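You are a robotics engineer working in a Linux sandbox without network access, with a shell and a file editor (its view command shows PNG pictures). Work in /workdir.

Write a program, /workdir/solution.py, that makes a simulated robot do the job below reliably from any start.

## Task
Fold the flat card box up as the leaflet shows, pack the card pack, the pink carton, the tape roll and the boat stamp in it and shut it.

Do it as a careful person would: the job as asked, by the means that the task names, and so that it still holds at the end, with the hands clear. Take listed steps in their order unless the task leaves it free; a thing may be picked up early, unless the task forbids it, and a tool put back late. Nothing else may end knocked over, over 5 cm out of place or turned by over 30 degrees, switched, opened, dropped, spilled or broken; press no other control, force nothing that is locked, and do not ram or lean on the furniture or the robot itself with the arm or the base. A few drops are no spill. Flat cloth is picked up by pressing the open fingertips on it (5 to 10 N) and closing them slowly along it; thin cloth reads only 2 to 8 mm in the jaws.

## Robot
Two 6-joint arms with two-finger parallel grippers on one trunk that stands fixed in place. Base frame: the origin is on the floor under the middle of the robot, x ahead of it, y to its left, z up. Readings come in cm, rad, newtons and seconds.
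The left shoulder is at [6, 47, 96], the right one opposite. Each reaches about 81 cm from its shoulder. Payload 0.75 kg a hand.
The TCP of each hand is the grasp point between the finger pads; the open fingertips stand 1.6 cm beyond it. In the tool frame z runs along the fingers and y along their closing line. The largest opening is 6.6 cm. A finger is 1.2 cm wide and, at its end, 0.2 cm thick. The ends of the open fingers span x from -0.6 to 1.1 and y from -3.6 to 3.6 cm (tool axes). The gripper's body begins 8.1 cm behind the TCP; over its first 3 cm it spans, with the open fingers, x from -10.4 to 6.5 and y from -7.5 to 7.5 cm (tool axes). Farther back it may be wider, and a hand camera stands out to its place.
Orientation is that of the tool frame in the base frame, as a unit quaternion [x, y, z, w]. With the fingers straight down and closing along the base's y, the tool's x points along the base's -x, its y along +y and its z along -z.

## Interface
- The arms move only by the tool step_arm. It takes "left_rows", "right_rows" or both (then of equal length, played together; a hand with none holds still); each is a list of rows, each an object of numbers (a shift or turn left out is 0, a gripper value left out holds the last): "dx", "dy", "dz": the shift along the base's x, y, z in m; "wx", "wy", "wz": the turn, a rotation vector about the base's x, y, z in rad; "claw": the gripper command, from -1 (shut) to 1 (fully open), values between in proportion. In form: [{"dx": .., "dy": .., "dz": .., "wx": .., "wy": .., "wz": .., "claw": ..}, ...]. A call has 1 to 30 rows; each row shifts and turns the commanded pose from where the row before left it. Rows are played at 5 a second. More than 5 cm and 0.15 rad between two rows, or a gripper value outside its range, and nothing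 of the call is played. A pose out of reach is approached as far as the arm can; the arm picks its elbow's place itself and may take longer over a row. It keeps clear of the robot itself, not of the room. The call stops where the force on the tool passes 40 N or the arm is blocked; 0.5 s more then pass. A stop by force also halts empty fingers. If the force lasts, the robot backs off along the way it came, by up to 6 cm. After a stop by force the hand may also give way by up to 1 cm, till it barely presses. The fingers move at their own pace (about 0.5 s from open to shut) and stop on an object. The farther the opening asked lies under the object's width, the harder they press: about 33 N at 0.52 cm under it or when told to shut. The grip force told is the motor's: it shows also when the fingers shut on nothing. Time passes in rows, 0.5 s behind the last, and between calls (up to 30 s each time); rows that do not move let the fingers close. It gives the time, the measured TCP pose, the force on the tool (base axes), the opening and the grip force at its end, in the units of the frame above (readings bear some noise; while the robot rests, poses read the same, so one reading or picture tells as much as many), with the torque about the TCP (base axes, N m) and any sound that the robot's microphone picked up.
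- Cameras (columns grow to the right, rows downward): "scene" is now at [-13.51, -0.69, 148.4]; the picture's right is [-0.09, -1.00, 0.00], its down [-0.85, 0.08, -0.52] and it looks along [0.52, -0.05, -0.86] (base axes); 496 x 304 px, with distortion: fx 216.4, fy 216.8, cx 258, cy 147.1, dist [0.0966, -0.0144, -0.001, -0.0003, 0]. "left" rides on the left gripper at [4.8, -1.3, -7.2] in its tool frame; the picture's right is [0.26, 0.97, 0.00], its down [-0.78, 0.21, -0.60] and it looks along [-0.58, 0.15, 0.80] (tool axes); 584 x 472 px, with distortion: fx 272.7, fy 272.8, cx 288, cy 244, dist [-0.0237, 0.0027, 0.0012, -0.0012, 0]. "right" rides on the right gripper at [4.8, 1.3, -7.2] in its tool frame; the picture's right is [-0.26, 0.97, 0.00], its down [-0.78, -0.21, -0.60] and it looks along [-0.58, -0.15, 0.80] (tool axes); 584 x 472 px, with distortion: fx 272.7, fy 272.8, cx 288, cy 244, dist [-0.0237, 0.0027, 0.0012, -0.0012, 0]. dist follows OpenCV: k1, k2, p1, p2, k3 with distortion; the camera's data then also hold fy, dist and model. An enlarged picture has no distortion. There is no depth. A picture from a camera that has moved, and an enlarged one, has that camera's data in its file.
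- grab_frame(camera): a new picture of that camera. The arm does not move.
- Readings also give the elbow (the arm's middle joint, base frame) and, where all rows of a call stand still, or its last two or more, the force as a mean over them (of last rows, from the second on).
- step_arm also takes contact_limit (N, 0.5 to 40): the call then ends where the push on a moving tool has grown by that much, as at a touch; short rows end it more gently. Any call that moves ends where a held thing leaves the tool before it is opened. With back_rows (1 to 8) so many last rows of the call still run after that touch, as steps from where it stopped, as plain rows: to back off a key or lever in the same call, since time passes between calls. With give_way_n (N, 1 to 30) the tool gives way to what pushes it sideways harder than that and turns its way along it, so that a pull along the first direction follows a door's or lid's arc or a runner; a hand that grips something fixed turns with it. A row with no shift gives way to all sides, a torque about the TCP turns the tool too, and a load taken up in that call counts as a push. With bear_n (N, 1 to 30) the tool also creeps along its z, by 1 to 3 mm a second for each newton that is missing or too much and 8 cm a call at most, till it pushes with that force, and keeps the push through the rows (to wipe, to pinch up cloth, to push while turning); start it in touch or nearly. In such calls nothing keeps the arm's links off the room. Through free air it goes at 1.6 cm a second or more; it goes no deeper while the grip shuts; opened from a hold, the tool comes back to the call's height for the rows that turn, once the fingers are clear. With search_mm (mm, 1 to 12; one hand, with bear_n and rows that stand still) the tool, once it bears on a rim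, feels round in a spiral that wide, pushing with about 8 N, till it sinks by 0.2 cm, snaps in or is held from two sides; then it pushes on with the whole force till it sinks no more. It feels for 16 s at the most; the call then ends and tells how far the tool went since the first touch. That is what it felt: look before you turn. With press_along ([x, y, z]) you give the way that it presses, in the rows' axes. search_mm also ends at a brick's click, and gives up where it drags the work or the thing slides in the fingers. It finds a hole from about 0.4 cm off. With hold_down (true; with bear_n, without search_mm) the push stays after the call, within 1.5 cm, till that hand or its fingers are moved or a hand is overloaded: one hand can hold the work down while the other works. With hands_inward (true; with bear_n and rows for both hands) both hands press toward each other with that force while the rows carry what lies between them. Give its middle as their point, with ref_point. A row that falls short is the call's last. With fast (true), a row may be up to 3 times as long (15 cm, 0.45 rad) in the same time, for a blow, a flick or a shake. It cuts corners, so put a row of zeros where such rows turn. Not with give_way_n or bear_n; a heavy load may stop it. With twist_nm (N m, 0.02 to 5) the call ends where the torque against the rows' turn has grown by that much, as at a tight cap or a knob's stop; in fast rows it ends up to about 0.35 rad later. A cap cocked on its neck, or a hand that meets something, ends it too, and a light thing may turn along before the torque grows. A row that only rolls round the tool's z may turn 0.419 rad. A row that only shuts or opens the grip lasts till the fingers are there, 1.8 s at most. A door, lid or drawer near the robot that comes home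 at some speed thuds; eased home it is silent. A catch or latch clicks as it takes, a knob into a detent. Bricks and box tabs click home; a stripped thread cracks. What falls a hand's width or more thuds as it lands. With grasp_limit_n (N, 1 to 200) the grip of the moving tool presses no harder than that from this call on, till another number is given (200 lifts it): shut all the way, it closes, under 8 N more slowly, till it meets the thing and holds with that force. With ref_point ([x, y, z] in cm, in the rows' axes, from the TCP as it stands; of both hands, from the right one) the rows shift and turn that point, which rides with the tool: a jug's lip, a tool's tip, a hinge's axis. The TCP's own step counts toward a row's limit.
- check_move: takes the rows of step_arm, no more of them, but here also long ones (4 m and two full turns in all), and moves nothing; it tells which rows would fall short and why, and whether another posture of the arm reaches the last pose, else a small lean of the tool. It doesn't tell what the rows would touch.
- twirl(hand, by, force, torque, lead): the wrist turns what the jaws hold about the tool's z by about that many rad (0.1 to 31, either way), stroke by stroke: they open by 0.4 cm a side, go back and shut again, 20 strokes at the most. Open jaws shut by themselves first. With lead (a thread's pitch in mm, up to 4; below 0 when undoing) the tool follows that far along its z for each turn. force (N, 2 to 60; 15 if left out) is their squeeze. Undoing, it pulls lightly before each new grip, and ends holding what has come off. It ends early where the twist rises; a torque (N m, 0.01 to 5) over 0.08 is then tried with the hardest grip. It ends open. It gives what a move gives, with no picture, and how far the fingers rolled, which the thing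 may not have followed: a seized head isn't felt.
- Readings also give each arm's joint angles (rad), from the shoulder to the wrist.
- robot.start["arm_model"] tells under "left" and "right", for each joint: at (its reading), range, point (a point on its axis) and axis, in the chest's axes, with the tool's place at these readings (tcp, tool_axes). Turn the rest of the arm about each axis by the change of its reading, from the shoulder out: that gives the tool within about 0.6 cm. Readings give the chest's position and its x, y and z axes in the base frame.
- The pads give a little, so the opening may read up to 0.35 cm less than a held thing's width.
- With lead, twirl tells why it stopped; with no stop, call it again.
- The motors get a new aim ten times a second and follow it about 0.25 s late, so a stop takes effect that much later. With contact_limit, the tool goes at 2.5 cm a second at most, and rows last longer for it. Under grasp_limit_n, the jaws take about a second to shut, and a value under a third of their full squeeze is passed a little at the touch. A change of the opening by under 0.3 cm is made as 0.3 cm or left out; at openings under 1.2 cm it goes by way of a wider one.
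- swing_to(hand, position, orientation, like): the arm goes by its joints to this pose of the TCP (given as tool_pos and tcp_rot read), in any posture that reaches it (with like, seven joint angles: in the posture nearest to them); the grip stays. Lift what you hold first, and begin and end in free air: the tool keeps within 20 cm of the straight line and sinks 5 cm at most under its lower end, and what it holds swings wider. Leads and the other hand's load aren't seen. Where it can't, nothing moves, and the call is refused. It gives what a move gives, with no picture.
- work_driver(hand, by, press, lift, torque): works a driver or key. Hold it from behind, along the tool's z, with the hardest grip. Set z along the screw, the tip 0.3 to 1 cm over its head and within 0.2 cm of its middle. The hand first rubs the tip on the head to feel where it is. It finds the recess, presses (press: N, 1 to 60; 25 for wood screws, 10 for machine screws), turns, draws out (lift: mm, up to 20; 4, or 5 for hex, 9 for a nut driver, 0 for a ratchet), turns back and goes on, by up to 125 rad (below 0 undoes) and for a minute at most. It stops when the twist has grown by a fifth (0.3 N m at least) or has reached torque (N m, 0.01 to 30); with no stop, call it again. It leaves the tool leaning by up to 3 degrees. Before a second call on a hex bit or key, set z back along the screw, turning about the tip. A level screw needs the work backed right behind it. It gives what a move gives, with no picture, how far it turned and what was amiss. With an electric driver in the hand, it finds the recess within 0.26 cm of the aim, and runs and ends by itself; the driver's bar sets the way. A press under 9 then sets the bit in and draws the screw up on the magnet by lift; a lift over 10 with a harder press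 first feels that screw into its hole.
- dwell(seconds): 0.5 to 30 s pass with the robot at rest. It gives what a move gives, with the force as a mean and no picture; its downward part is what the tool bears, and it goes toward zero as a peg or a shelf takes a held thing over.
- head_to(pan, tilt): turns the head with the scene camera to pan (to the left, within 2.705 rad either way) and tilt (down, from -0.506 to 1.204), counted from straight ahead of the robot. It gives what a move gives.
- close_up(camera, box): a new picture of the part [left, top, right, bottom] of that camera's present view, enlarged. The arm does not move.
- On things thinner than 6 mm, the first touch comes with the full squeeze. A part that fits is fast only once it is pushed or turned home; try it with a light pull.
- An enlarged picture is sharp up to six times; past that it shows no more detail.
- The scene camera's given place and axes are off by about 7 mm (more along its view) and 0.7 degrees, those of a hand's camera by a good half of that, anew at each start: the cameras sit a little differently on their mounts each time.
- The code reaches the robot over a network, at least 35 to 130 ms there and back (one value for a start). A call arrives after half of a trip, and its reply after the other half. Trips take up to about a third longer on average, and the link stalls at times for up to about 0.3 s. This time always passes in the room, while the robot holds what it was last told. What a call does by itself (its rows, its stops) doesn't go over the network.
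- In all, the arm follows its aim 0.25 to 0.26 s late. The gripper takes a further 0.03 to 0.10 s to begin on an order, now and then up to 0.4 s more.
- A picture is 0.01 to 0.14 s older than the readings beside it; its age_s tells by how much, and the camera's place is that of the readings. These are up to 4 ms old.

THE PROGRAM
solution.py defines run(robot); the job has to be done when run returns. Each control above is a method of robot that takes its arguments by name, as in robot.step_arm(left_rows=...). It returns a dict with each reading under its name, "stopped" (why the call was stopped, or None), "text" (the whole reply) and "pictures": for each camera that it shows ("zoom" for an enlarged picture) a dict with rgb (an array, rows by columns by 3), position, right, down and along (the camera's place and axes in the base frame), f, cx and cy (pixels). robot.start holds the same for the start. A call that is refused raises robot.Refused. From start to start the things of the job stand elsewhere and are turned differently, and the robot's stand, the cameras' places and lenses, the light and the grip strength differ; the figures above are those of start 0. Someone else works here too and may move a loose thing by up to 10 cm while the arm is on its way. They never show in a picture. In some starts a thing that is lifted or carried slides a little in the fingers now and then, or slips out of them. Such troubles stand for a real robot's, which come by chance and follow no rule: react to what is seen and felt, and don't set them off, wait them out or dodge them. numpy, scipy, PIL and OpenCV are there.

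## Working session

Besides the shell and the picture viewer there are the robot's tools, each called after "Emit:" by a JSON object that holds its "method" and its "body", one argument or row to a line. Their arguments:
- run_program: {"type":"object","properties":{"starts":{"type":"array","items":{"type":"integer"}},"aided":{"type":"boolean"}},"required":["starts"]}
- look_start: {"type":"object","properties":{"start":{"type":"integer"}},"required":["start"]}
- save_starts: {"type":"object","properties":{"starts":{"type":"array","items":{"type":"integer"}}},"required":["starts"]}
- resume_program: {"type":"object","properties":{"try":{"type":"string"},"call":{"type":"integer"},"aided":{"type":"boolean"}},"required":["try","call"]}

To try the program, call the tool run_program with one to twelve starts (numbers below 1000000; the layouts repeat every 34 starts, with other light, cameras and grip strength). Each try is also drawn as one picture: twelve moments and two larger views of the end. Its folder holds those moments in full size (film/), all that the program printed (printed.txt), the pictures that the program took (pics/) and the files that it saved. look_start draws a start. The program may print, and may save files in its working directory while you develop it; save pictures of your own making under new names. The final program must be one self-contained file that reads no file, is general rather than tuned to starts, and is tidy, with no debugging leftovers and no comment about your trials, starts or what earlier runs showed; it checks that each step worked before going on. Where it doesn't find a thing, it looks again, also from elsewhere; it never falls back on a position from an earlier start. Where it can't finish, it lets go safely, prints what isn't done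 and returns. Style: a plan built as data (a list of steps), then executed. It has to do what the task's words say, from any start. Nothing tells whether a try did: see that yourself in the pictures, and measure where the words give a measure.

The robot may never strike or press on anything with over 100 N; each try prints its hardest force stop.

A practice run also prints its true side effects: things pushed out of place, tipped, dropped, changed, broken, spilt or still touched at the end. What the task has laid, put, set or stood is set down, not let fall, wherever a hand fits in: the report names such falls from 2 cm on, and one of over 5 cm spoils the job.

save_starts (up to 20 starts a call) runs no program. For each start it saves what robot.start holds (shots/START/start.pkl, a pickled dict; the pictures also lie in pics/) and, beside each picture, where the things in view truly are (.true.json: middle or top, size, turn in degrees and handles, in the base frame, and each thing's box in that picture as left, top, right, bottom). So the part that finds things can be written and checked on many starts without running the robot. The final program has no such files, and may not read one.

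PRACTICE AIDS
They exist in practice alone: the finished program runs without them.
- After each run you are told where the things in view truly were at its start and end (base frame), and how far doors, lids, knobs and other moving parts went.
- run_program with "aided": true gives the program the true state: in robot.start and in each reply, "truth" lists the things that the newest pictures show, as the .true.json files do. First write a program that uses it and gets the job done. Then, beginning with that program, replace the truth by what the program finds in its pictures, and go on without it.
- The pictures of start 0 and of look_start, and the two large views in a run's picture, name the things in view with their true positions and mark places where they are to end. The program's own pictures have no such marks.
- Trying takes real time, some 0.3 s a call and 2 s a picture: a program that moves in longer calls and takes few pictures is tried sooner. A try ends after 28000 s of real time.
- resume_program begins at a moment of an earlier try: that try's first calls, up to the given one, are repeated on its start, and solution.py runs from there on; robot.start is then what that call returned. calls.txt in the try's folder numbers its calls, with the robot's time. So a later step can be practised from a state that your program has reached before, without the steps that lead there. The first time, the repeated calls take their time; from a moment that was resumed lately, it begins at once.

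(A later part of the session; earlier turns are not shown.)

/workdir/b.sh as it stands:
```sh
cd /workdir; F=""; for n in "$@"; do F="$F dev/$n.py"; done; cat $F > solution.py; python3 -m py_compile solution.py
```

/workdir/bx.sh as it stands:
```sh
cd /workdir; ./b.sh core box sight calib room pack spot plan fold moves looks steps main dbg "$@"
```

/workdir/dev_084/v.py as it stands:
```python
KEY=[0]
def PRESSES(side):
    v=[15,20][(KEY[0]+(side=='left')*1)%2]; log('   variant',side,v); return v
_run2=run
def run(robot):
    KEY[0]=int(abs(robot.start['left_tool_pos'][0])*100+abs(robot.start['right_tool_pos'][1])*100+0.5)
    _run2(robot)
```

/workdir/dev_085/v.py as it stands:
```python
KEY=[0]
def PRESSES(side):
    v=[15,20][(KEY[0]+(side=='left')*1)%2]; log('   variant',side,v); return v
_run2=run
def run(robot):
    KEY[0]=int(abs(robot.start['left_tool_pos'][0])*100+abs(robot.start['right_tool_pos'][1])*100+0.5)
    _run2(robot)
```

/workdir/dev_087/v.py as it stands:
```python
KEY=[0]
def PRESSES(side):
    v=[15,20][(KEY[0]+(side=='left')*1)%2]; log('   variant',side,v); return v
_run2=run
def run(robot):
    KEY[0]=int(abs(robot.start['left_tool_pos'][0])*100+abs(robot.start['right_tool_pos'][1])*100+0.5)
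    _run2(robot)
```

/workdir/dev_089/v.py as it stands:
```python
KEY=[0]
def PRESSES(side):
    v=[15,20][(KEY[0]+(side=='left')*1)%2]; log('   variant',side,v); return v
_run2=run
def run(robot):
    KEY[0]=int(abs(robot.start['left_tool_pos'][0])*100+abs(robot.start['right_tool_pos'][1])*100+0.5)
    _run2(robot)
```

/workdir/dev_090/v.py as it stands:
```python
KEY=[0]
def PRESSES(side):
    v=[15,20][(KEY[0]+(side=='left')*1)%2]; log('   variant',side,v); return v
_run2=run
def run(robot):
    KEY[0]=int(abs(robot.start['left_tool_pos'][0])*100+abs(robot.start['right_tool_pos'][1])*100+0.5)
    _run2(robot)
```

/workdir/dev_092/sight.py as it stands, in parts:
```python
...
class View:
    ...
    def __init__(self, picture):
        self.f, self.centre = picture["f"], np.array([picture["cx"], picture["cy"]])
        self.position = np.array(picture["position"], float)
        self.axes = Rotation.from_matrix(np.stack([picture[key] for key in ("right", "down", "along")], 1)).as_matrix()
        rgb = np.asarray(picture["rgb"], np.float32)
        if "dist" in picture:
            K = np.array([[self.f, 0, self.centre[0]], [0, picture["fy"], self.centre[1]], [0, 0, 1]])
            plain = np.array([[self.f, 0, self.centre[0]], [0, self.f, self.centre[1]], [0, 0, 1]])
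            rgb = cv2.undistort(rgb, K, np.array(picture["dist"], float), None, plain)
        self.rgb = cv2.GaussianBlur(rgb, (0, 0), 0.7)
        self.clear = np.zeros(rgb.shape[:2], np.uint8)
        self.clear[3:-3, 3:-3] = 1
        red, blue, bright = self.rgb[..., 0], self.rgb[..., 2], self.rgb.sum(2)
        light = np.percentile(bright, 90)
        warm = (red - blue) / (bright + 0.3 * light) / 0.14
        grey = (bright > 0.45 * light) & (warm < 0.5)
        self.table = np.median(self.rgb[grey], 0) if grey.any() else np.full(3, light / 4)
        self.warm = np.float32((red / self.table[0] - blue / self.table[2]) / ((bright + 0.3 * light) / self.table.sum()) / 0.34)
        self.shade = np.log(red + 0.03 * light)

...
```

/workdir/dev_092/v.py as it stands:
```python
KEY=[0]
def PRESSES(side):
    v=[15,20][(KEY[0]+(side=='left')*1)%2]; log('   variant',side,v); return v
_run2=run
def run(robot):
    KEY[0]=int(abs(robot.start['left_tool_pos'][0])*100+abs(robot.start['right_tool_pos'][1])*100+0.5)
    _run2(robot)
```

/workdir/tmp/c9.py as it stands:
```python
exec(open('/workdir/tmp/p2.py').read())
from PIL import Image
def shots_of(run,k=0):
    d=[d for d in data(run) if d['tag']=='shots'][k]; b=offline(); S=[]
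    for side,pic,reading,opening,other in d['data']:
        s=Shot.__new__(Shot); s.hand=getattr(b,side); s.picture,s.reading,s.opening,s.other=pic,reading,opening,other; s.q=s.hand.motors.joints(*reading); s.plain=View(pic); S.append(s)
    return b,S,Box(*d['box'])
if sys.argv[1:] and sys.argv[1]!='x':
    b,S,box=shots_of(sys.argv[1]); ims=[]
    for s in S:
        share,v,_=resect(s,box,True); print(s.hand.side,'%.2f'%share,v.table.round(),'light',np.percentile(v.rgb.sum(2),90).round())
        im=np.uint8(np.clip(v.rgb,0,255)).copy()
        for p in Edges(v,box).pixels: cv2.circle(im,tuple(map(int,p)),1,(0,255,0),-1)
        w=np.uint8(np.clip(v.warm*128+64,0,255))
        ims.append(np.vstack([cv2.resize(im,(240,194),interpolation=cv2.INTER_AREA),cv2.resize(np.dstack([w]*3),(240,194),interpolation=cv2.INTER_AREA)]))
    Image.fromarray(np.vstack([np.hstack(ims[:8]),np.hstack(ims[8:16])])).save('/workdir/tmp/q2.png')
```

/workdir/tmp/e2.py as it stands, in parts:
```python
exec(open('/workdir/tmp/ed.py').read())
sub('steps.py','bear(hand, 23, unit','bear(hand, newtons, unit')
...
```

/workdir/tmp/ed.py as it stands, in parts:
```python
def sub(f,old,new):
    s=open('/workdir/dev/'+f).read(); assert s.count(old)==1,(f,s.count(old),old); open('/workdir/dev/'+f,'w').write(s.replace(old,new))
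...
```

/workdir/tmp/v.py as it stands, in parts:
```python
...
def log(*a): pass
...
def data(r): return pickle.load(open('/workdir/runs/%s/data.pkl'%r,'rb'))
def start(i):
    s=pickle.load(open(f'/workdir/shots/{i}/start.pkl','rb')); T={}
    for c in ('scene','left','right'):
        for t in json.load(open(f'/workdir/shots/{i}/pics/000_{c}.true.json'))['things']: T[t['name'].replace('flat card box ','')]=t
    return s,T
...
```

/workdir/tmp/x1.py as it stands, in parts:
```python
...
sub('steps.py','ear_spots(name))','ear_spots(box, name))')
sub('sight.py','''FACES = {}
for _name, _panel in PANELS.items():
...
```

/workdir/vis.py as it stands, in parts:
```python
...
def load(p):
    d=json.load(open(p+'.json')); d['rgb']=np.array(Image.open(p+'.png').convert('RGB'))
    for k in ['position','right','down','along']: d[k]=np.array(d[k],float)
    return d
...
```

View /workdir/tmp/q2.png

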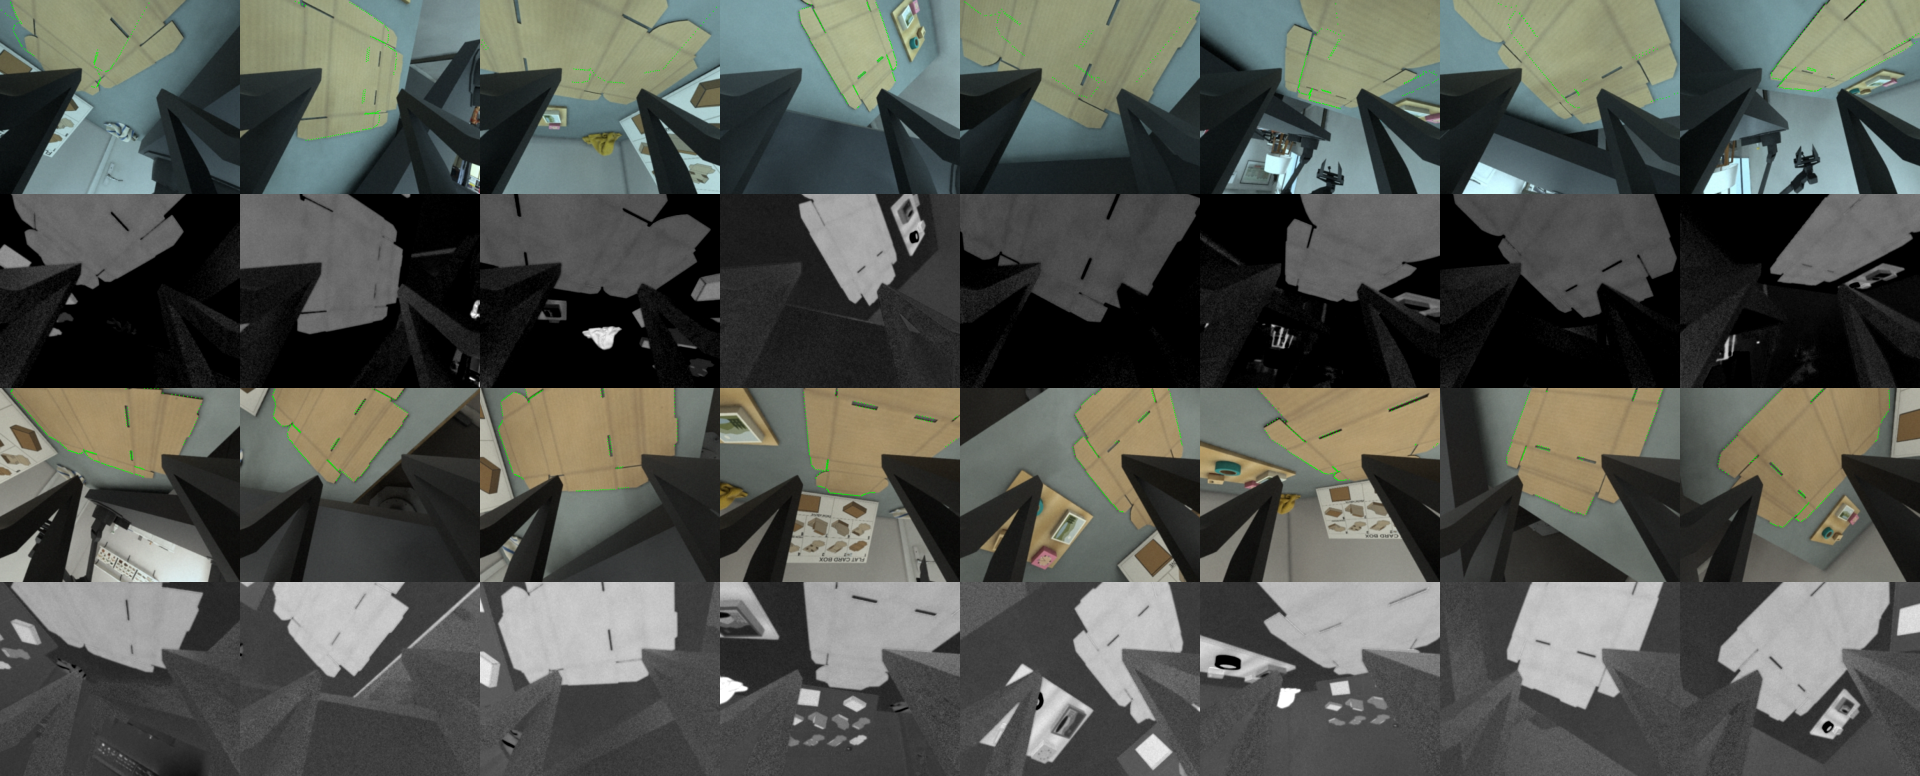

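```bash
cd /workdir; cat > tmp/c10.py <<'E'
exec(open('/workdir/tmp/v.py').read())
import glob
def both(rgb):
    rgb=np.float32(rgb[::3,::3]); red,blue,bright=rgb[...,0],rgb[...,2],rgb.sum(2); light=np.percentile(bright,90); warm=(red-blue)/(bright+0.3*light)/0.14
    lit=bright>0.45*light; out=[]
    pl=warm[lit&(warm>-0.6)]; p=np.percentile(pl,8)
    for th in (0.5,min(0.5,p+0.45)):
        g=lit&(warm<th); t=np.median(rgb[g],0) if g.any() else np.full(3,light/4); out+=[np.log(t[0]/t[2]),np.log(t.sum())]
    return out+[p]
def one(f):
    r=os.path.basename(f)
    if not os.path.exists(f+'/data.pkl'): return
    R={}
    for d in data(r):
        if d['tag']=='shots':
            for side,pic,*_ in d['data']: R.setdefault(side[0]+'s',[]).append(both(cv2.GaussianBlur(np.float32(pic['rgb']),(0,0),0.7)))
        if d['tag']=='look':
            for k,v in zip('SLR',d['views']): R.setdefault(k,[]).append(both(v['rgb']))
        if d['tag']=='good': R.setdefault('g',[]).append(both(d['views'][0]['rgb']))
    s=r
    for k,a in R.items():
        a=np.array(a); s+=' | %s p%.2f %.2f~%.2f>%.2f~%.2f d%.2f'%(k,np.median(a[:,4]),np.median(a[:,0]),a[:,0].std(),np.median(a[:,2]),a[:,2].std(),np.abs(a[:,1]-a[:,3]).max())
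    return s
from multiprocessing import Pool
with Pool(2) as p:
    for l in p.imap(one,sorted(sum([glob.glob('/workdir/runs/%s_*'%a) for a in sys.argv[1:]],[]))):
        if l: print(l,flush=True)
E
time python3 tmp/c10.py 093 090 089 | cut -c1-260
```

```text
089_start159 | ls p0.05 0.04~0.03>0.04~0.03 d0.00 | rs p0.28 0.18~0.03>0.18~0.03 d0.00 | S p0.15 0.10~0.00>0.10~0.00 d0.00 | L p0.05 0.07~0.02>0.07~0.02 d0.00 | R p0.28 0.26~0.00>0.26~0.00 d0.00 | g p0.16 0.13~0.05>0.13~0.05 d0.00
089_start160 | ls p0.23 0.16~0.02>0.16~0.02 d0.00 | rs p0.16 0.11~0.01>0.11~0.01 d0.00 | S p0.09 0.07~0.00>0.07~0.00 d0.00 | L p0.22 0.14~0.00>0.14~0.00 d0.00 | R p0.17 0.15~0.01>0.15~0.01 d0.00 | g p0.10 0.07~0.04>0.07~0.04 d0.00
089_start161 | ls p0.26 0.17~0.01>0.17~0.01 d0.00 | rs p0.21 0.14~0.02>0.14~0.02 d0.00 | S p0.26 0.17~0.00>0.17~0.00 d0.00 | L p0.26 0.17~0.00>0.17~0.00 d0.00 | R p0.22 0.17~0.01>0.17~0.01 d0.00 | g p0.26 0.17~0.02>0.17~0.02 d0.00
089_start162 | ls p-0.19 -0.08~0.04>-0.09~0.03 d0.01 | rs p-0.23 -0.11~0.01>-0.12~0.01 d0.01 | S p-0.29 -0.15~0.00>-0.15~0.00 d0.01 | L p-0.19 -0.06~0.03>-0.06~0.02 d0.01 | R p-0.21 -0.08~0.01>-0.09~0.01 d0.00 | g p-0.27 -0.13~0.03>-0.14~0.03 d0.02
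089_start163 | ls p0.29 0.21~0.02>0.21~0.02 d0.00 | rs p0.16 0.13~0.03>0.13~0.03 d0.00 | S p0.22 0.14~0.00>0.14~0.00 d0.00 | L p0.28 0.19~0.00>0.19~0.00 d0.00 | R p0.17 0.16~0.01>0.16~0.01 d0.00 | g p0.23 0.16~0.03>0.16~0.03 d0.00
089_start164 | ls p0.07 0.09~0.02>0.09~0.02 d0.00 | rs p0.03 0.04~0.02>0.04~0.02 d0.00 | S p0.08 0.07~0.00>0.07~0.00 d0.00 | L p0.05 0.07~0.01>0.07~0.01 d0.00 | R p0.03 0.06~0.01>0.06~0.01 d0.00 | g p0.08 0.07~0.01>0.07~0.01 d0.00
089_start165 | ls p-0.07 -0.02~0.03>-0.02~0.03 d0.00 | rs p-0.15 -0.07~0.02>-0.07~0.02 d0.00 | S p0.10 0.06~0.00>0.06~0.00 d0.00 | L p-0.06 -0.03~0.00>-0.03~0.00 d0.00 | R p-0.15 -0.01~0.01>-0.01~0.01 d0.00 | g p0.10 0.06~0.05>0.06~0.05 d0.02
089_start166 | ls p0.00 0.03~0.03>0.03~0.03 d0.00 | rs p-0.00 0.02~0.01>0.02~0.01 d0.00 | g p0.04 0.04~0.02>0.04~0.02 d0.00 | S p0.04 0.04~0.00>0.04~0.00 d0.00 | L p0.00 0.01~0.00>0.01~0.00 d0.00 | R p0.02 0.08~0.01>0.08~0.01 d0.00
089_start167 | ls p-0.00 0.04~0.02>0.04~0.03 d0.00 | rs p0.01 0.04~0.03>0.04~0.03 d0.00 | S p-0.02 0.00~0.00>0.00~0.00 d0.00 | L p0.00 0.03~0.01>0.03~0.01 d0.00 | R p0.03 0.09~0.02>0.09~0.02 d0.00 | g p0.01 0.05~0.03>0.05~0.03 d0.00
089_start168 | ls p0.02 0.05~0.02>0.05~0.02 d0.00 | rs p0.06 0.06~0.01>0.06~0.01 d0.00 | S p0.29 0.18~0.00>0.18~0.00 d0.00 | L p0.00 0.03~0.00>0.03~0.00 d0.00 | R p0.07 0.12~0.01>0.12~0.01 d0.00 | g p0.30 0.19~0.06>0.19~0.06 d0.00
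089_start169 | ls p0.21 0.15~0.02>0.15~0.02 d0.00 | rs p0.06 0.06~0.02>0.06~0.02 d0.00 | S p0.06 0.05~0.00>0.05~0.00 d0.00 | L p0.20 0.14~0.02>0.14~0.02 d0.00 | R p0.07 0.07~0.01>0.07~0.01 d0.00 | g p0.07 0.05~0.03>0.05~0.03 d0.00
089_start170 | ls p0.16 0.12~0.02>0.12~0.02 d0.00 | rs p0.17 0.12~0.02>0.12~0.02 d0.00 | S p0.19 0.12~0.00>0.12~0.00 d0.00 | L p0.15 0.10~0.01>0.10~0.01 d0.00 | R p0.18 0.15~0.01>0.15~0.01 d0.00 | g p0.19 0.14~0.01>0.14~0.01 d0.00
090_start171 | ls p0.06 0.05~0.02>0.05~0.02 d0.00 | rs p0.13 0.10~0.02>0.10~0.02 d0.00 | g p-0.08 -0.03~0.05>-0.03~0.06 d0.00 | S p-0.09 -0.04~0.00>-0.04~0.00 d0.00 | L p0.06 0.05~0.00>0.05~0.00 d0.00 | R p0.16 0.17~0.00>0.17~0.00 d0.00
090_start172 | ls p-0.04 -0.01~0.02>-0.01~0.02 d0.00 | rs p0.02 0.04~0.01>0.04~0.01 d0.00 | g p0.08 0.05~0.02>0.05~0.02 d0.00 | S p0.08 0.05~0.00>0.05~0.00 d0.00 | L p-0.04 -0.01~0.00>-0.01~0.00 d0.00 | R p0.03 0.08~0.01>0.08~0.01 d0.00
090_start173 | ls p0.02 0.04~0.01>0.04~0.01 d0.00 | rs p0.02 0.04~0.01>0.04~0.01 d0.00 | g p0.00 0.02~0.02>0.02~0.02 d0.00 | S p-0.02 0.00~0.00>0.00~0.00 d0.00 | L p0.02 0.03~0.00>0.03~0.00 d0.00 | R p0.03 0.06~0.01>0.06~0.01 d0.00
090_start174 | ls p0.14 0.11~0.03>0.11~0.03 d0.00 | rs p0.06 0.05~0.02>0.05~0.02 d0.00 | g p0.07 0.07~0.02>0.07~0.02 d0.00 | S p0.07 0.05~0.00>0.05~0.00 d0.00 | L p0.13 0.10~0.01>0.10~0.01 d0.00 | R p0.06 0.09~0.01>0.09~0.01 d0.00
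090_start175 | ls p0.14 0.13~0.02>0.13~0.02 d0.00 | rs p0.05 0.05~0.01>0.05~0.01 d0.00 | g p0.14 0.10~0.02>0.10~0.02 d0.00 | S p0.14 0.10~0.01>0.10~0.01 d0.00 | L p0.04 0.12~0.01>0.12~0.01 d0.00 | R p0.06 0.10~0.01>0.10~0.01 d0.00
090_start176 | ls p0.10 0.09~0.03>0.09~0.03 d0.00 | rs p0.04 0.04~0.03>0.04~0.03 d0.00 | g p0.01 0.03~0.03>0.03~0.03 d0.01 | S p0.00 0.02~0.00>0.02~0.00 d0.01 | L p0.10 0.08~0.01>0.08~0.01 d0.00 | R p0.06 0.08~0.01>0.08~0.01 d0.00
090_start177 | ls p0.02 0.04~0.04>0.04~0.04 d0.00 | rs p-0.05 0.00~0.03>-0.00~0.03 d0.00 | g p-0.08 -0.02~0.03>-0.02~0.03 d0.00 | S p-0.10 -0.04~0.00>-0.04~0.00 d0.00 | L p0.01 0.02~0.01>0.02~0.01 d0.00 | R p-0.04 0.06~0.01>0.05~0.02 d0.01
090_start178 | ls p0.08 0.07~0.02>0.07~0.02 d0.00 | rs p0.07 0.06~0.02>0.06~0.02 d0.00 | g p0.03 0.04~0.02>0.04~0.02 d0.00 | S p0.03 0.03~0.00>0.03~0.00 d0.00 | L p0.07 0.06~0.00>0.06~0.00 d0.00 | R p0.08 0.11~0.01>0.11~0.01 d0.00
090_start179 | ls p0.24 0.15~0.01>0.15~0.01 d0.00 | rs p0.20 0.14~0.02>0.14~0.02 d0.00 | g p0.25 0.19~0.01>0.19~0.01 d0.00 | S p0.28 0.18~0.00>0.18~0.00 d0.00 | L p0.23 0.15~0.00>0.15~0.00 d0.00 | R p0.21 0.16~0.01>0.16~0.01 d0.00
090_start180 | ls p-0.06 0.04~0.03>0.03~0.03 d0.01 | rs p-0.16 -0.05~0.03>-0.06~0.03 d0.00 | g p-0.06 -0.02~0.02>-0.02~0.02 d0.00 | S p-0.06 -0.03~0.00>-0.03~0.00 d0.00 | L p-0.06 -0.02~0.01>-0.02~0.01 d0.00 | R p-0.13 0.00~0.01>0.00~0.01 d0.00
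090_start181 | ls p-0.14 -0.06~0.04>-0.06~0.04 d0.01 | rs p-0.14 -0.06~0.02>-0.07~0.02 d0.01 | g p-0.07 -0.02~0.02>-0.03~0.02 d0.01 | S p-0.07 -0.03~0.01>-0.03~0.00 d0.00 | L p-0.14 -0.06~0.01>-0.06~0.01 d0.00 | R p-0.14 0.01~0.02>0.01~0.02 d0.00
090_start200 | ls p0.16 0.13~0.02>0.13~0.02 d0.00 | rs p0.01 0.03~0.02>0.03~0.02 d0.00 | g p0.13 0.10~0.03>0.10~0.03 d0.00 | S p0.12 0.09~0.00>0.09~0.00 d0.00 | L p0.16 0.11~0.00>0.11~0.00 d0.00 | R p0.02 0.07~0.00>0.06~0.00 d0.00
093_start209 | ls p-0.48 0.06~0.11>-0.26~0.03 d0.31 | rs p-0.05 0.01~0.03>0.01~0.03 d0.00
real	0m12.410s
user	0m9.190s
sys	0m3.048s
```

Emit:
{"method": "save_starts", "body": {
  "starts": [300,301,302,303,304,305,306,307,308,309,310,311,312,313,314,315,316,317,318,319]
}}

```text
shots/300: start.pkl, pics/000_scene.true.json, pics/000_right.true.json, pics/000_left.true.json
shots/301: start.pkl, pics/000_scene.true.json, pics/000_right.true.json, pics/000_left.true.json
shots/302: start.pkl, pics/000_scene.true.json, pics/000_right.true.json, pics/000_left.true.json
shots/303: start.pkl, pics/000_scene.true.json, pics/000_right.true.json, pics/000_left.true.json
shots/304: start.pkl, pics/000_scene.true.json, pics/000_right.true.json, pics/000_left.true.json
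shots/305: start.pkl, pics/000_scene.true.json, pics/000_right.true.json, pics/000_left.true.json
shots/306: start.pkl, pics/000_scene.true.json, pics/000_right.true.json, pics/000_left.true.json
shots/307: start.pkl, pics/000_scene.true.json, pics/000_right.true.json, pics/000_left.true.json
shots/308: start.pkl, pics/000_scene.true.json, pics/000_right.true.json, pics/000_left.true.json
shots/309: start.pkl, pics/000_scene.true.json, pics/000_right.true.json, pics/000_left.true.json
shots/310: start.pkl, pics/000_scene.true.json, pics/000_right.true.json, pics/000_left.true.json
shots/311: start.pkl, pics/000_scene.true.json, pics/000_right.true.json, pics/000_left.true.json
shots/312: start.pkl, pics/000_scene.true.json, pics/000_right.true.json, pics/000_left.true.json
shots/313: start.pkl, pics/000_scene.true.json, pics/000_right.true.json, pics/000_left.true.json
shots/314: start.pkl, pics/000_scene.true.json, pics/000_right.true.json, pics/000_left.true.json
shots/315: start.pkl, pics/000_scene.true.json, pics/000_right.true.json, pics/000_left.true.json
shots/316: start.pkl, pics/000_scene.true.json, pics/000_right.true.json, pics/000_left.true.json
shots/317: start.pkl, pics/000_scene.true.json, pics/000_right.true.json, pics/000_left.true.json
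shots/318: start.pkl, pics/000_scene.true.json, pics/000_right.true.json, pics/000_left.true.json
shots/319: start.pkl, pics/000_scene.true.json, pics/000_right.true.json, pics/000_left.true.json
```

```bash
cd /workdir; cat > tmp/c11.py <<'E'
exec(open('/workdir/tmp/v.py').read())
import glob
def variants(rgb,gain):
    rgb=np.minimum(255,np.float32(rgb[::4,::4])*np.float32((np.exp(gain/2),1,np.exp(-gain/2)))); red,blue,bright=rgb[...,0],rgb[...,2],rgb.sum(2); light=np.percentile(bright,90); warm=(red-blue)/(bright+0.3*light)/0.14
    lit=bright>0.45*light; out=[]; w=warm[lit]; P=np.percentile(w,[5,10,15])
    for th in (0.5,P[0]+0.45,P[1]+0.45,P[2]+0.4,np.clip(P[1]+0.45,-0.15,1.0)):
        g=lit&(warm<th); t=np.median(rgb[g],0) if g.any() else np.full(3,light/4); out.append(np.log(t[0]/t[2])-gain)
    return out
def one(f):
    r=os.path.basename(f); R=[]
    if not os.path.exists(f+'/data.pkl'): return R
    V=[]
    for d in data(r):
        if d['tag']=='shots': V+=[('shot',cv2.GaussianBlur(np.float32(pic['rgb']),(0,0),0.7)) for side,pic,*_ in d['data']]
        if d['tag']=='look': V+=[(k,v['rgb']) for k,v in zip('SLR',d['views'])]
        if d['tag']=='good': V.append(('g%d'%(d['views'][0]['rgb'].shape[1]==584),d['views'][0]['rgb']))
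    for k,rgb in V:
        base=variants(rgb,0)[0]
        R.append((r,k,[np.array(variants(rgb,g-base))-base for g in (base,-0.33,0.33)]))
    return R
from multiprocessing import Pool
with Pool(2) as p: A=sum(p.map(one,sorted(sum([glob.glob('/workdir/runs/%s_*'%a) for a in sys.argv[1:]],[]))),[])
for k in sorted({a[1] for a in A}):
    X=np.array([a[2] for a in A if a[1]==k]); print(k,len(X),[list((np.abs(X[:,i])>0.08).sum(0)) for i in range(3)],np.abs(X[:,:,2]).max().round(2))
E
time python3 tmp/c11.py 090 089 085; cat > tmp/c12.py <<'E'
import glob,pickle,numpy as np,cv2
out=[]
for f in sorted(glob.glob('/workdir/shots/*/start.pkl')):
    s=pickle.load(open(f,'rb'))
    for k,p in s['pictures'].items():
        rgb=cv2.GaussianBlur(np.float32(p['rgb']),(0,0),0.7); b=rgb.sum(2); L=np.percentile(b,90); w=(rgb[...,0]-rgb[...,2])/(b+0.3*L)/0.14
        out.append((np.percentile(w[b>0.45*L],10),f.split('/')[3],k,L))
out.sort(); a=np.array([o[0] for o in out]); print(len(a),a.mean(),a.std()); print([(round(o[0],2),)+o[1:3] for o in out[:6]+out[-8:]])
E
python3 tmp/c12.py
```

```text
L 1500 [[np.int64(0), np.int64(0), np.int64(0), np.int64(0), np.int64(0)], [np.int64(302), np.int64(0), np.int64(0), np.int64(0), np.int64(0)], [np.int64(188), np.int64(0), np.int64(0), np.int64(0), np.int64(0)]] 0.02
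R 1500 [[np.int64(0), np.int64(0), np.int64(0), np.int64(0), np.int64(0)], [np.int64(157), np.int64(0), np.int64(0), np.int64(0), np.int64(0)], [np.int64(302), np.int64(0), np.int64(0), np.int64(0), np.int64(0)]] 0.02
S 1500 [[np.int64(0), np.int64(0), np.int64(0), np.int64(0), np.int64(0)], [np.int64(1009), np.int64(0), np.int64(0), np.int64(0), np.int64(0)], [np.int64(530), np.int64(0), np.int64(0), np.int64(0), np.int64(0)]] 0.02
g0 970 [[np.int64(0), np.int64(0), np.int64(3), np.int64(10), np.int64(3)], [np.int64(399), np.int64(0), np.int64(3), np.int64(8), np.int64(3)], [np.int64(227), np.int64(0), np.int64(3), np.int64(11), np.int64(1)]] 0.53
g1 338 [[np.int64(0), np.int64(0), np.int64(0), np.int64(0), np.int64(0)], [np.int64(217), np.int64(0), np.int64(0), np.int64(0), np.int64(0)], [np.int64(91), np.int64(0), np.int64(0), np.int64(0), np.int64(0)]] 0.06
shot 574 [[np.int64(0), np.int64(0), np.int64(0), np.int64(0), np.int64(0)], [np.int64(534), np.int64(0), np.int64(0), np.int64(0), np.int64(0)], [np.int64(95), np.int64(1), np.int64(1), np.int64(1), np.int64(1)]] 0.09
162 0.077775754 0.11497382
[(np.float32(-0.21), '307', 'right'), (np.float32(-0.2), '307', 'left'), (np.float32(-0.19), '9', 'scene'), (np.float32(-0.16), '4', 'scene'), (np.float32(-0.15), '10', 'scene'), (np.float32(-0.15), '317', 'right'), (np.float32(0.26), '310', 'right'), (np.float32(0.26), '314', 'scene'), (np.float32(0.26), '16', 'right'), (np.float32(0.28), '309', 'right'), (np.float32(0.28), '7', 'scene'), (np.float32(0.29), '23', 'right'), (np.float32(0.29), '5', 'scene'), (np.float32(0.57), '25', 'right')]
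real	0m30.018s
user	0m44.159s
sys	0m3.686s
```

```bash
cd /workdir; cat > tmp/e3.py <<'E'
exec(open('/workdir/tmp/ed.py').read())
sub('sight.py','''        grey = (bright > 0.45 * light) & (warm < 0.5)
        self.table = np.median(self.rgb[grey], 0) if grey.any() else np.full(3, light / 4)
''','''        lit = bright > 0.45 * light
        # whatever the camera's colour cast, the table is among the coolest of what is lit
        self.table = np.median(self.rgb[lit & (warm < np.percentile(warm[lit], 5) + 0.45)], 0)
''')
E
python3 tmp/e3.py; python3 tmp/c9.py 093_start209 | head -9; ls runs/092_start214; grep -v "step_arm$\|grab_frame$\|close_up$" runs/092_start234/calls.txt | head; python3 - <<'E'
import json,glob,os
for r in ('092_start214','092_start234'):
    L=[l.split() for l in open('/workdir/runs/%s/calls.txt'%r)]
    print(r,len(L)); print(sorted(os.listdir('/workdir/runs/%s/pics'%r))[-6:])
E
cat runs/092_start214/pics/$(ls runs/092_start214/pics | grep json | tail -3 | head -1); cat tmp/ends.py
```

```text
left 0.90 [106. 135. 138.] light 435.0
left 0.84 [109. 137. 141.] light 455.0
left 0.90 [113. 136. 137.] light 449.0
left 0.85 [121. 150. 154.] light 487.0
left 0.96 [ 91. 116. 120.] light 411.0
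left 0.47 [110. 139. 144.] light 448.0
left 0.94 [104. 132. 136.] light 453.0
left 0.74 [119. 148. 151.] light 500.0
right 0.86 [141. 141. 133.] light 527.0
calls.txt
film
film.png
pics
printed.txt
solution.py
4 18.8 s head_to
092_start214 1201
['996_right.json', '996_right.png', '997_scene.json', '997_scene.png', '998_zoom.json', '998_zoom.png']
092_start234 1246
['993_zoom.json', '993_zoom.png', '994_left.json', '994_left.png', '995_right.json', '995_right.png']
{"position": [25.65, -41.1, 98.89], "right": [-0.94, 0.3306, 0.0836], "down": [0.184, 0.2856, 0.9405], "along": [0.287, 0.8996, -0.3292], "f": 272.7, "cx": 288.0, "cy": 244.0, "fy": 272.8, "dist": [-0.0237, 0.0027, 0.0012, -0.0012, 0], "model": "radial", "age_s": 0.024}import sys,glob,os,cv2,numpy as np
run=sys.argv[1]; tiles=[]
for d in sorted(glob.glob(f'/workdir/runs/{run}_start*'),key=lambda s:int(s.split('start')[-1])):
    P=sorted((int(os.path.basename(f).split('_')[0]),f) for f in glob.glob(d+'/pics/*.png'))
    kinds=''.join({'zoom':'z','scene':'s','left':'l','right':'r'}[f.split('_')[-1][:-4]] for _,f in P)
    i=kinds.rfind('szsz')+3   # last look for a good
    j=kinds.rfind('zlr')
    row=[]
    for k in (i,j):
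        im=cv2.imread(P[k][1]); h,w=im.shape[:2]
        if k==i: im=im[int(h*.2):int(h*.8),int(w*.2):int(w*.8)]
        row.append(cv2.resize(im,(260,240),interpolation=cv2.INTER_AREA))
    t=np.hstack(row); cv2.putText(t,d.split('start')[-1],(4,18),0,0.6,(0,255,255),2); tiles.append(t)
while len(tiles)%3: tiles.append(tiles[0]*0)
cv2.imwrite('/workdir/tmp/ends.png',np.vstack([np.hstack(tiles[i:i+3]) for i in range(0,len(tiles),3)]))
```

```bash
cd /workdir; python3 - <<'E'
import glob,os
for r in ('092_start214','092_start234'):
    P=sorted((int(os.path.basename(f).split('_')[0]),f.split('_')[-1][0]) for f in glob.glob('/workdir/runs/%s/pics/*.png'%r))
    print(r,' '.join('%d%s'%p for p in P if p[0]>(960 if '214' in r else 560)))
E
sed -n 1030,1085p runs/092_start214/calls.txt | awk '{printf "%s %s %s; ",$1,$2,substr($4,1,1)}'
```

```text
092_start214 961z 962l 963r 968z 969l 970r 994z 995l 996r 997s 998z 1011s 1012z 1015r 1016z 1024z 1025l 1026r 1041z 1042l 1043r 1044s 1045z 1046s 1047z 1050r 1051z 1059z 1060l 1061r 1071z 1072l 1073r 1074s 1075z 1076s 1077z 1079r 1080z 1085z 1086l 1087r 1099z 1100l 1101r 1102s 1103z 1104s 1105z 1108r 1109z 1117z 1118l 1119r 1133z 1134l 1135r 1136s 1137z 1138s 1139z 1140s 1141z 1142s 1143z 1144s 1145z 1149z 1150l 1151r 1170z 1171l 1172r 1179z 1180l 1181r 1208z 1209l 1210r 1213z 1214l 1215r 1224z 1225l 1226r 1229z 1230l 1231r 1238z 1239l 1240r 1241s 1253s 1254s 1255z 1256l 1257r
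092_start234 566z 567l 568r 569s 572z 573l 574r 582z 583l 584r 585s 589z 590l 591r 609z 610l 611r 615z 616l 617r 625z 626l 627r 628s 632z 633l 634r 655z 656l 657r 661z 662l 663r 671z 672l 673r 674s 678z 679l 680r 722z 723l 724r 728z 729l 730r 768z 769l 770r 773z 774l 775r 783z 784l 785r 786s 790z 791l 792r 818z 819l 820r 825z 826l 827r 851z 852l 853r 856z 857l 858r 867z 868l 869r 870s 874z 875l 876r 905z 906l 907r 913z 914l 915r 945z 946l 947r 952z 953l 954r 988z 989l 990r 993z 994l 995r 1004z 1005l 1006r 1007s 1011z 1012l 1013r 1039z 1040l 1041r 1042s 1043z 1053s 1054z 1057r 1058z 1063z 1064l 1065r 1081z 1082l 1083r 1084s 1085z 1086s 1087z 1090r 1091z 1097z 1098l 1099r 1111z 1112l 1113r 1114s 1115z 1116s 1117z 1120r 1121z 1126z 1127l 1128r 1142z 1143l 1144r 1145s 1146z 1147s 1148z 1150r 1151z 1159z 1160l 1161r 1174z 1175l 1176r 1177s 1178z 1179s 1180z 1181s 1182z 1183s 1184z 1185s 1186z 1190z 1191l 1192r 1210z 1211l 1212r 1221z 1222l 1223r 1254z 1255l 1256r 1259z 1260l 1261r 1269z 1270l 1271r 1274z 1275l 1276r 1282z 1283l 1284r 1285s 1299s 1300s 1301z 1302l 1303r
1030 1981.4 c; 1031 1981.5 g; 1032 1981.6 g; 1033 1982.6 s; 1034 1983.4 s; 1035 1984.2 s; 1036 1985.0 s; 1037 1985.8 s; 1038 1986.5 s; 1039 1987.7 s; 1040 1989.4 s; 1041 1990.6 s; 1042 1992.0 s; 1043 1998.2 s; 1044 1998.3 c; 1045 1998.3 g; 1046 1998.5 g; 1047 1999.0 g; 1048 1999.2 c; 1049 1999.4 g; 1050 1999.6 c; 1051 2007.0 s; 1052 2009.8 s; 1053 2009.9 g; 1054 2010.0 c; 1055 2010.9 s; 1056 2011.9 s; 1057 2012.7 s; 1058 2013.5 s; 1059 2015.1 s; 1060 2021.7 s; 1061 2022.9 s; 1062 2023.0 c; 1063 2023.1 g; 1064 2023.2 g; 1065 2024.3 s; 1066 2025.1 s; 1067 2025.9 s; 1068 2026.9 s; 1069 2027.6 s; 1070 2028.4 s; 1071 2029.2 s; 1072 2030.4 s; 1073 2032.1 s; 1074 2033.3 s; 1075 2034.7 s; 1076 2041.3 s; 1077 2047.3 s;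 1078 2047.4 c; 1079 2047.4 g; 1080 2047.5 g; 1081 2048.0 g; 1082 2048.2 c; 1083 2048.9 g; 1084 2049.1 c; 1085 2050.0 g; 
```

```bash
cd /workdir; python3 - <<'E'
from PIL import Image
def sheet(run,names,out,w=440,h=360):
    W=Image.new('RGB',(w*4,h*((len(names)+3)//4)))
    for i,n in enumerate(names):
        k={'z':'zoom','l':'left','r':'right','s':'scene'}[n[-1]]
        W.paste(Image.open('/workdir/runs/%s/pics/%03d_%s.png'%(run,int(n[:-1]),k)).convert('RGB').resize((w,h)),(w*(i%4),h*(i//4)))
    W.save(out)
sheet('092_start214','1050r 1059z 1061r 1071z'.split(),'/workdir/tmp/q2.png')
E
sed -n 1050,1080p runs/092_start214/calls.txt | awk 'NR>1{printf "%s:%.1f%s ",$1,$2-p,substr($4,1,1)}{p=$2}'
```

```text
1051:7.4s 1052:2.8s 1053:0.1g 1054:0.1c 1055:0.9s 1056:1.0s 1057:0.8s 1058:0.8s 1059:1.6s 1060:6.6s 1061:1.2s 1062:0.1c 1063:0.1g 1064:0.1g 1065:1.1s 1066:0.8s 1067:0.8s 1068:1.0s 1069:0.7s 1070:0.8s 1071:0.8s 1072:1.2s 1073:1.7s 1074:1.2s 1075:1.4s 1076:6.6s 1077:6.0s 1078:0.1c 1079:0.0g 1080:0.1g 
```

View /workdir/tmp/q2.png

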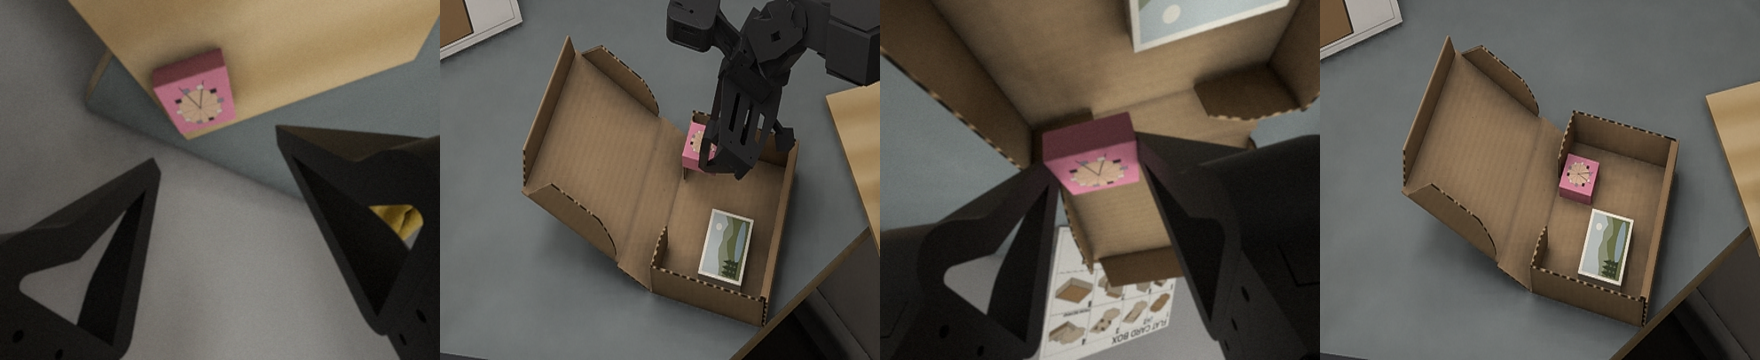

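```bash
cd /workdir; ./bx.sh
```

```text
(no output)
```

Emit:
{"method": "run_program", "body": {
  "starts": [209,214,234,302,307,309,310,314,316,317,336,350],
  "aided": true
}}

```text
start 209: the program ran to its end; ended at 2023 s after 1082 calls; force stops 0; side effects: none; picture: runs/095_start209/film.png
truly, at the start (base frame, cm): flat card box middle [37.8, 10.8, 74.1], turned -38.0 degrees; card pack middle [57.1, -4.1, 75.7], turned -25.0 degrees; flat card box inside top [37.9, 10.9, 74.3], turned -38.0 degrees; pink carton middle [65.0, -8.5, 75.7], turned -36.0 degrees; tape roll middle [52.1, -12.2, 75.7], turned 151.0 degrees; boat stamp middle [59.5, -16.3, 75.7], turned -19.0 degrees; flat card box back wall middle [43.2, 17.8, 74.1], turned to -0.0 degrees (shut 90.0, open 0.0); flat card box left back ear middle [34.6, 24.3, 74.1], turned to 0.0 degrees (shut 90.0, open 0.0); flat card box left side middle [29.2, 17.4, 74.1], turned to 0.0 degrees (shut 90.0, open 0.0); flat card box lid middle [48.3, 24.3, 74.1], turned to -0.0 degrees (shut 90.0, open 0.0); flat card box front wall middle [32.4, 3.8, 74.1], turned to -0.0 degrees (shut 90.0, open 0.0); flat card box right back ear middle [51.7, 11.1, 74.1], turned to 0.0 degrees (shut 90.0, open 0.0); flat card box right side middle [46.3, 4.2, 74.1], turned to 0.0 degrees (shut 90.0, open 0.0); flat card box left lid wing middle [40.7, 30.6, 74.1], turned to 0.0 degrees (shut 90.0, open 0.0); flat card box left front ear middle [23.7, 10.3, 74.1], turned to -0.0 degrees (shut 90.0, open 0.0); flat card box wall top middle [30.8, 1.9, 74.1], turned to -0.0 degrees (shut 90.0, open 0.0)
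truly, at the end (base frame, cm): flat card box middle [34.6, 0.7, 74.1], turned -9.0 degrees; flat card box inside top [34.7, 0.9, 74.3], turned -9.0 degrees; flat card box wall top middle [33.6, -5.6, 78.5], turned to 87.9 degrees (shut 90.0, open 0.0); flat card box front wall middle [33.5, -5.9, 76.3], turned to 89.3 degrees (shut 90.0, open 0.0); flat card box inner wall middle [33.7, -5.2, 76.4], turned to 91.1 degrees (shut 90.0, open 0.0); flat card box left front ear middle [27.7, -4.6, 76.3], turned to 89.5 degrees (shut 90.0, open 0.0); flat card box lid flap middle [33.7, -4.8, 76.3], turned to 85.0 degrees (shut 90.0, open 0.0); striped hand towel middle [29.0, 66.1, 75.7], its own corners [[32.5, 55.5, 74.3], [21.1, 64.1, 74.1], [29.4, 71.5, 79.1], [36.8, 68.2, 74.1]], 36% lying open; flat card box back wall middle [35.7, 7.4, 76.3], turned to 87.3 degrees (shut 90.0, open 0.0); card box leaflet middle [65.5, 38.2, 87.3], turned -44.0 degrees; flat card box left lid wing middle [26.8, 2.5, 76.6], turned to 94.4 degrees (shut 90.0, open 0.0); flat card box lid middle [34.8, 1.4, 78.2], turned to 94.6 degrees (shut 90.0, open 0.0); flat card box left side middle [26.1, 2.1, 76.3], turned to 89.7 degrees (shut 90.0, open 0.0); flat card box right side middle [43.2, -0.7, 76.3], turned to 89.7 degrees (shut 90.0, open 0.0); flat card box right lid wing middle [42.7, -0.2, 76.6], turned to 95.6 degrees (shut 90.0, open 0.0); goods board middle [56.8, -10.7, 74.4], turned -28.0 degrees
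truly, parts that move: flat card box back wall turns from 90 (shut) to 0 (open) degrees: -0 at the start, -0.2 to 90.7 on the way, 87.3 at the end; flat card box left back ear turns from 90 (shut) to 0 (open) degrees: 0 at the start, -78.9 to 172 on the way, 90.8 at the end; flat card box left side turns from 90 (shut) to 0 (open) degrees: 0 at the start, -0.1 to 161.5 on the way, 89.7 at the end; flat card box lid turns from 90 (shut) to 0 (open) degrees: -0 at the start, -7.4 to 94.6 on the way, 94.6 at the end; flat card box front wall turns from 90 (shut) to 0 (open) degrees: -0 at the start, -2.6 to 90.9 on the way, 89.3 at the end; flat card box right back ear turns from 90 (shut) to 0 (open) degrees: 0 at the start, -78.9 to 172 on the way, 89.3 at the end; flat card box right side turns from 90 (shut) to 0 (open) degrees: 0 at the start, 0 to 161.8 on the way, 89.7 at the end; flat card box left lid wing turns from 90 (shut) to 0 (open) degrees: 0 at the start, -0.1 to 172 on the way, 94.4 at the end
The box is folded, packed and shut.

start 214: the program ran to its end; ended at 2346 s after 1265 calls; force stops 0; side effects: none; picture: runs/095_start214/film.png
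truly, at the start (base frame, cm): flat card box middle [29.2, 25.7, 74.1], turned -50.0 degrees; card pack middle [51.8, 7.4, 75.7], turned -57.0 degrees; flat card box inside top [29.3, 25.8, 74.3], turned -50.0 degrees; pink carton middle [56.2, -0.4, 75.7], turned -68.0 degrees; tape roll middle [43.2, 3.2, 75.7], turned 119.0 degrees; boat stamp middle [47.4, -4.2, 75.7], turned -51.0 degrees; goods board middle [49.1, 1.9, 74.4], turned -61.0 degrees; flat card box right front ear middle [29.2, 11.6, 74.1], turned to -0.0 degrees (shut 90.0, open 0.0); flat card box right side middle [36.2, 17.4, 74.1], turned to 0.0 degrees (shut 90.0, open 0.0); flat card box right back ear middle [42.8, 23.1, 74.1], turned to 0.0 degrees (shut 90.0, open 0.0); flat card box back wall middle [35.9, 31.3, 74.1], turned to -0.0 degrees (shut 90.0, open 0.0); flat card box front wall middle [22.4, 20.0, 74.1], turned to -0.0 degrees (shut 90.0, open 0.0); flat card box wall top middle [20.5, 18.4, 74.1], turned to -0.0 degrees (shut 90.0, open 0.0); flat card box right lid wing middle [48.8, 29.4, 74.1], turned to 0.0 degrees (shut 90.0, open 0.0); flat card box lid middle [42.3, 36.7, 74.1], turned to -0.0 degrees (shut 90.0, open 0.0); flat card box left side middle [22.2, 33.9, 74.1], turned to 0.0 degrees (shut 90.0, open 0.0)
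truly, at the end (base frame, cm): flat card box middle [41.7, 23.6, 74.1], turned -11.0 degrees; flat card box left back ear middle [36.8, 31.0, 76.3], turned to 89.3 degrees (shut 90.0, open 0.0); flat card box left lid wing middle [33.9, 25.6, 76.8], turned to 95.7 degrees (shut 90.0, open 0.0); flat card box left side middle [33.2, 25.3, 76.3], turned to 89.7 degrees (shut 90.0, open 0.0); flat card box back wall middle [43.0, 30.2, 76.3], turned to 87.1 degrees (shut 90.0, open 0.0); flat card box lid middle [41.8, 24.3, 78.4], turned to 93.7 degrees (shut 90.0, open 0.0); flat card box left front ear middle [34.6, 18.6, 76.3], turned to 89.5 degrees (shut 90.0, open 0.0); flat card box wall top middle [40.4, 17.4, 78.5], turned to 88.0 degrees (shut 90.0, open 0.0); flat card box lid flap middle [40.6, 18.2, 76.5], turned to 85.8 degrees (shut 90.0, open 0.0); flat card box inner wall middle [40.5, 17.7, 76.4], turned to 91.1 degrees (shut 90.0, open 0.0); flat card box front wall middle [40.4, 17.0, 76.3], turned to 89.3 degrees (shut 90.0, open 0.0); flat card box right lid wing middle [49.7, 22.5, 76.8], turned to 95.4 degrees (shut 90.0, open 0.0); flat card box right side middle [50.2, 21.9, 76.3], turned to 89.7 degrees (shut 90.0, open 0.0); card box leaflet middle [56.6, 57.6, 87.3], turned -54.0 degrees
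truly, parts that move: flat card box right front ear turns from 90 (shut) to 0 (open) degrees: -0 at the start, -73.9 to 172 on the way, 89.5 at the end; flat card box right side turns from 90 (shut) to 0 (open) degrees: 0 at the start, 0 to 161.3 on the way, 89.7 at the end; flat card box right back ear turns from 90 (shut) to 0 (open) degrees: 0 at the start, -78.9 to 172 on the way, 89.3 at the end; flat card box back wall turns from 90 (shut) to 0 (open) degrees: -0 at the start, -0.1 to 90.7 on the way, 87.1 at the end; flat card box front wall turns from 90 (shut) to 0 (open) degrees: -0 at the start, -0.5 to 90.7 on the way, 89.3 at the end; flat card box wall top turns from 90 (shut) to 0 (open) degrees: -0 at the start, -0.3 to 98.6 on the way, 88 at the end; flat card box right lid wing turns from 90 (shut) to 0 (open) degrees: 0 at the start, -0.1 to 172 on the way, 95.4 at the end; flat card box lid turns from 90 (shut) to 0 (open) degrees: -0 at the start, -9.9 to 93.7 on the way, 93.7 at the end
Letting go: the right hand was stopped.
The box is folded, packed and shut.

start 234: the program ran to its end; ended at 2311 s after 1187 calls; force stops 0; side effects: none; picture: runs/095_start234/film.png
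truly, at the start (base frame, cm): flat card box middle [27.9, 27.4, 74.1], turned -41.0 degrees; card pack middle [52.9, 6.5, 75.7], turned -70.0 degrees; flat card box inside top [28.0, 27.6, 74.3], turned -41.0 degrees; pink carton middle [55.3, -2.2, 75.7], turned -81.0 degrees; tape roll middle [43.6, 4.4, 75.7], turned 106.0 degrees; boat stamp middle [45.9, -3.8, 75.7], turned -64.0 degrees; flat card box right back ear middle [41.7, 26.9, 74.1], turned to 0.0 degrees (shut 90.0, open 0.0); flat card box back wall middle [33.7, 34.1, 74.1], turned to -0.0 degrees (shut 90.0, open 0.0); flat card box right side middle [36.0, 20.3, 74.1], turned to 0.0 degrees (shut 90.0, open 0.0); flat card box right lid wing middle [46.7, 34.1, 74.1], turned to 0.0 degrees (shut 90.0, open 0.0); flat card box lid middle [39.1, 40.3, 74.1], turned to -0.0 degrees (shut 90.0, open 0.0); flat card box left back ear middle [25.5, 41.1, 74.1], turned to 0.0 degrees (shut 90.0, open 0.0); flat card box front wall middle [22.0, 20.8, 74.1], turned to -0.0 degrees (shut 90.0, open 0.0); flat card box right front ear middle [30.0, 13.5, 74.1], turned to -0.0 degrees (shut 90.0, open 0.0); flat card box left side middle [19.7, 34.6, 74.1], turned to 0.0 degrees (shut 90.0, open 0.0); flat card box left lid wing middle [31.9, 47.0, 74.1], turned to 0.0 degrees (shut 90.0, open 0.0)
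truly, at the end (base frame, cm): flat card box middle [43.5, 22.9, 74.1], turned -14.0 degrees; flat card box inside top [43.5, 23.0, 74.3], turned -14.0 degrees; flat card box left back ear middle [39.0, 30.5, 76.3], turned to 89.4 degrees (shut 90.0, open 0.0); flat card box left lid wing middle [35.8, 25.3, 76.5], turned to 95.5 degrees (shut 90.0, open 0.0); flat card box left side middle [35.1, 25.0, 76.3], turned to 89.6 degrees (shut 90.0, open 0.0); flat card box back wall middle [45.1, 29.4, 76.3], turned to 87.6 degrees (shut 90.0, open 0.0); flat card box lid middle [43.6, 23.5, 78.1], turned to 95.2 degrees (shut 90.0, open 0.0); flat card box left front ear middle [36.2, 18.2, 76.3], turned to 89.5 degrees (shut 90.0, open 0.0); flat card box wall top middle [41.9, 16.7, 78.5], turned to 84.8 degrees (shut 90.0, open 0.0); flat card box lid flap middle [42.1, 17.5, 76.1], turned to 84.4 degrees (shut 90.0, open 0.0); flat card box inner wall middle [42.0, 17.1, 76.4], turned to 94.2 degrees (shut 90.0, open 0.0); flat card box front wall middle [41.8, 16.4, 76.3], turned to 89.3 degrees (shut 90.0, open 0.0); flat card box right lid wing middle [51.4, 21.4, 76.5], turned to 94.1 degrees (shut 90.0, open 0.0); flat card box right side middle [51.9, 20.7, 76.3], turned to 89.7 degrees (shut 90.0, open 0.0); card box leaflet middle [58.3, 58.3, 87.3], turned -40.0 degrees
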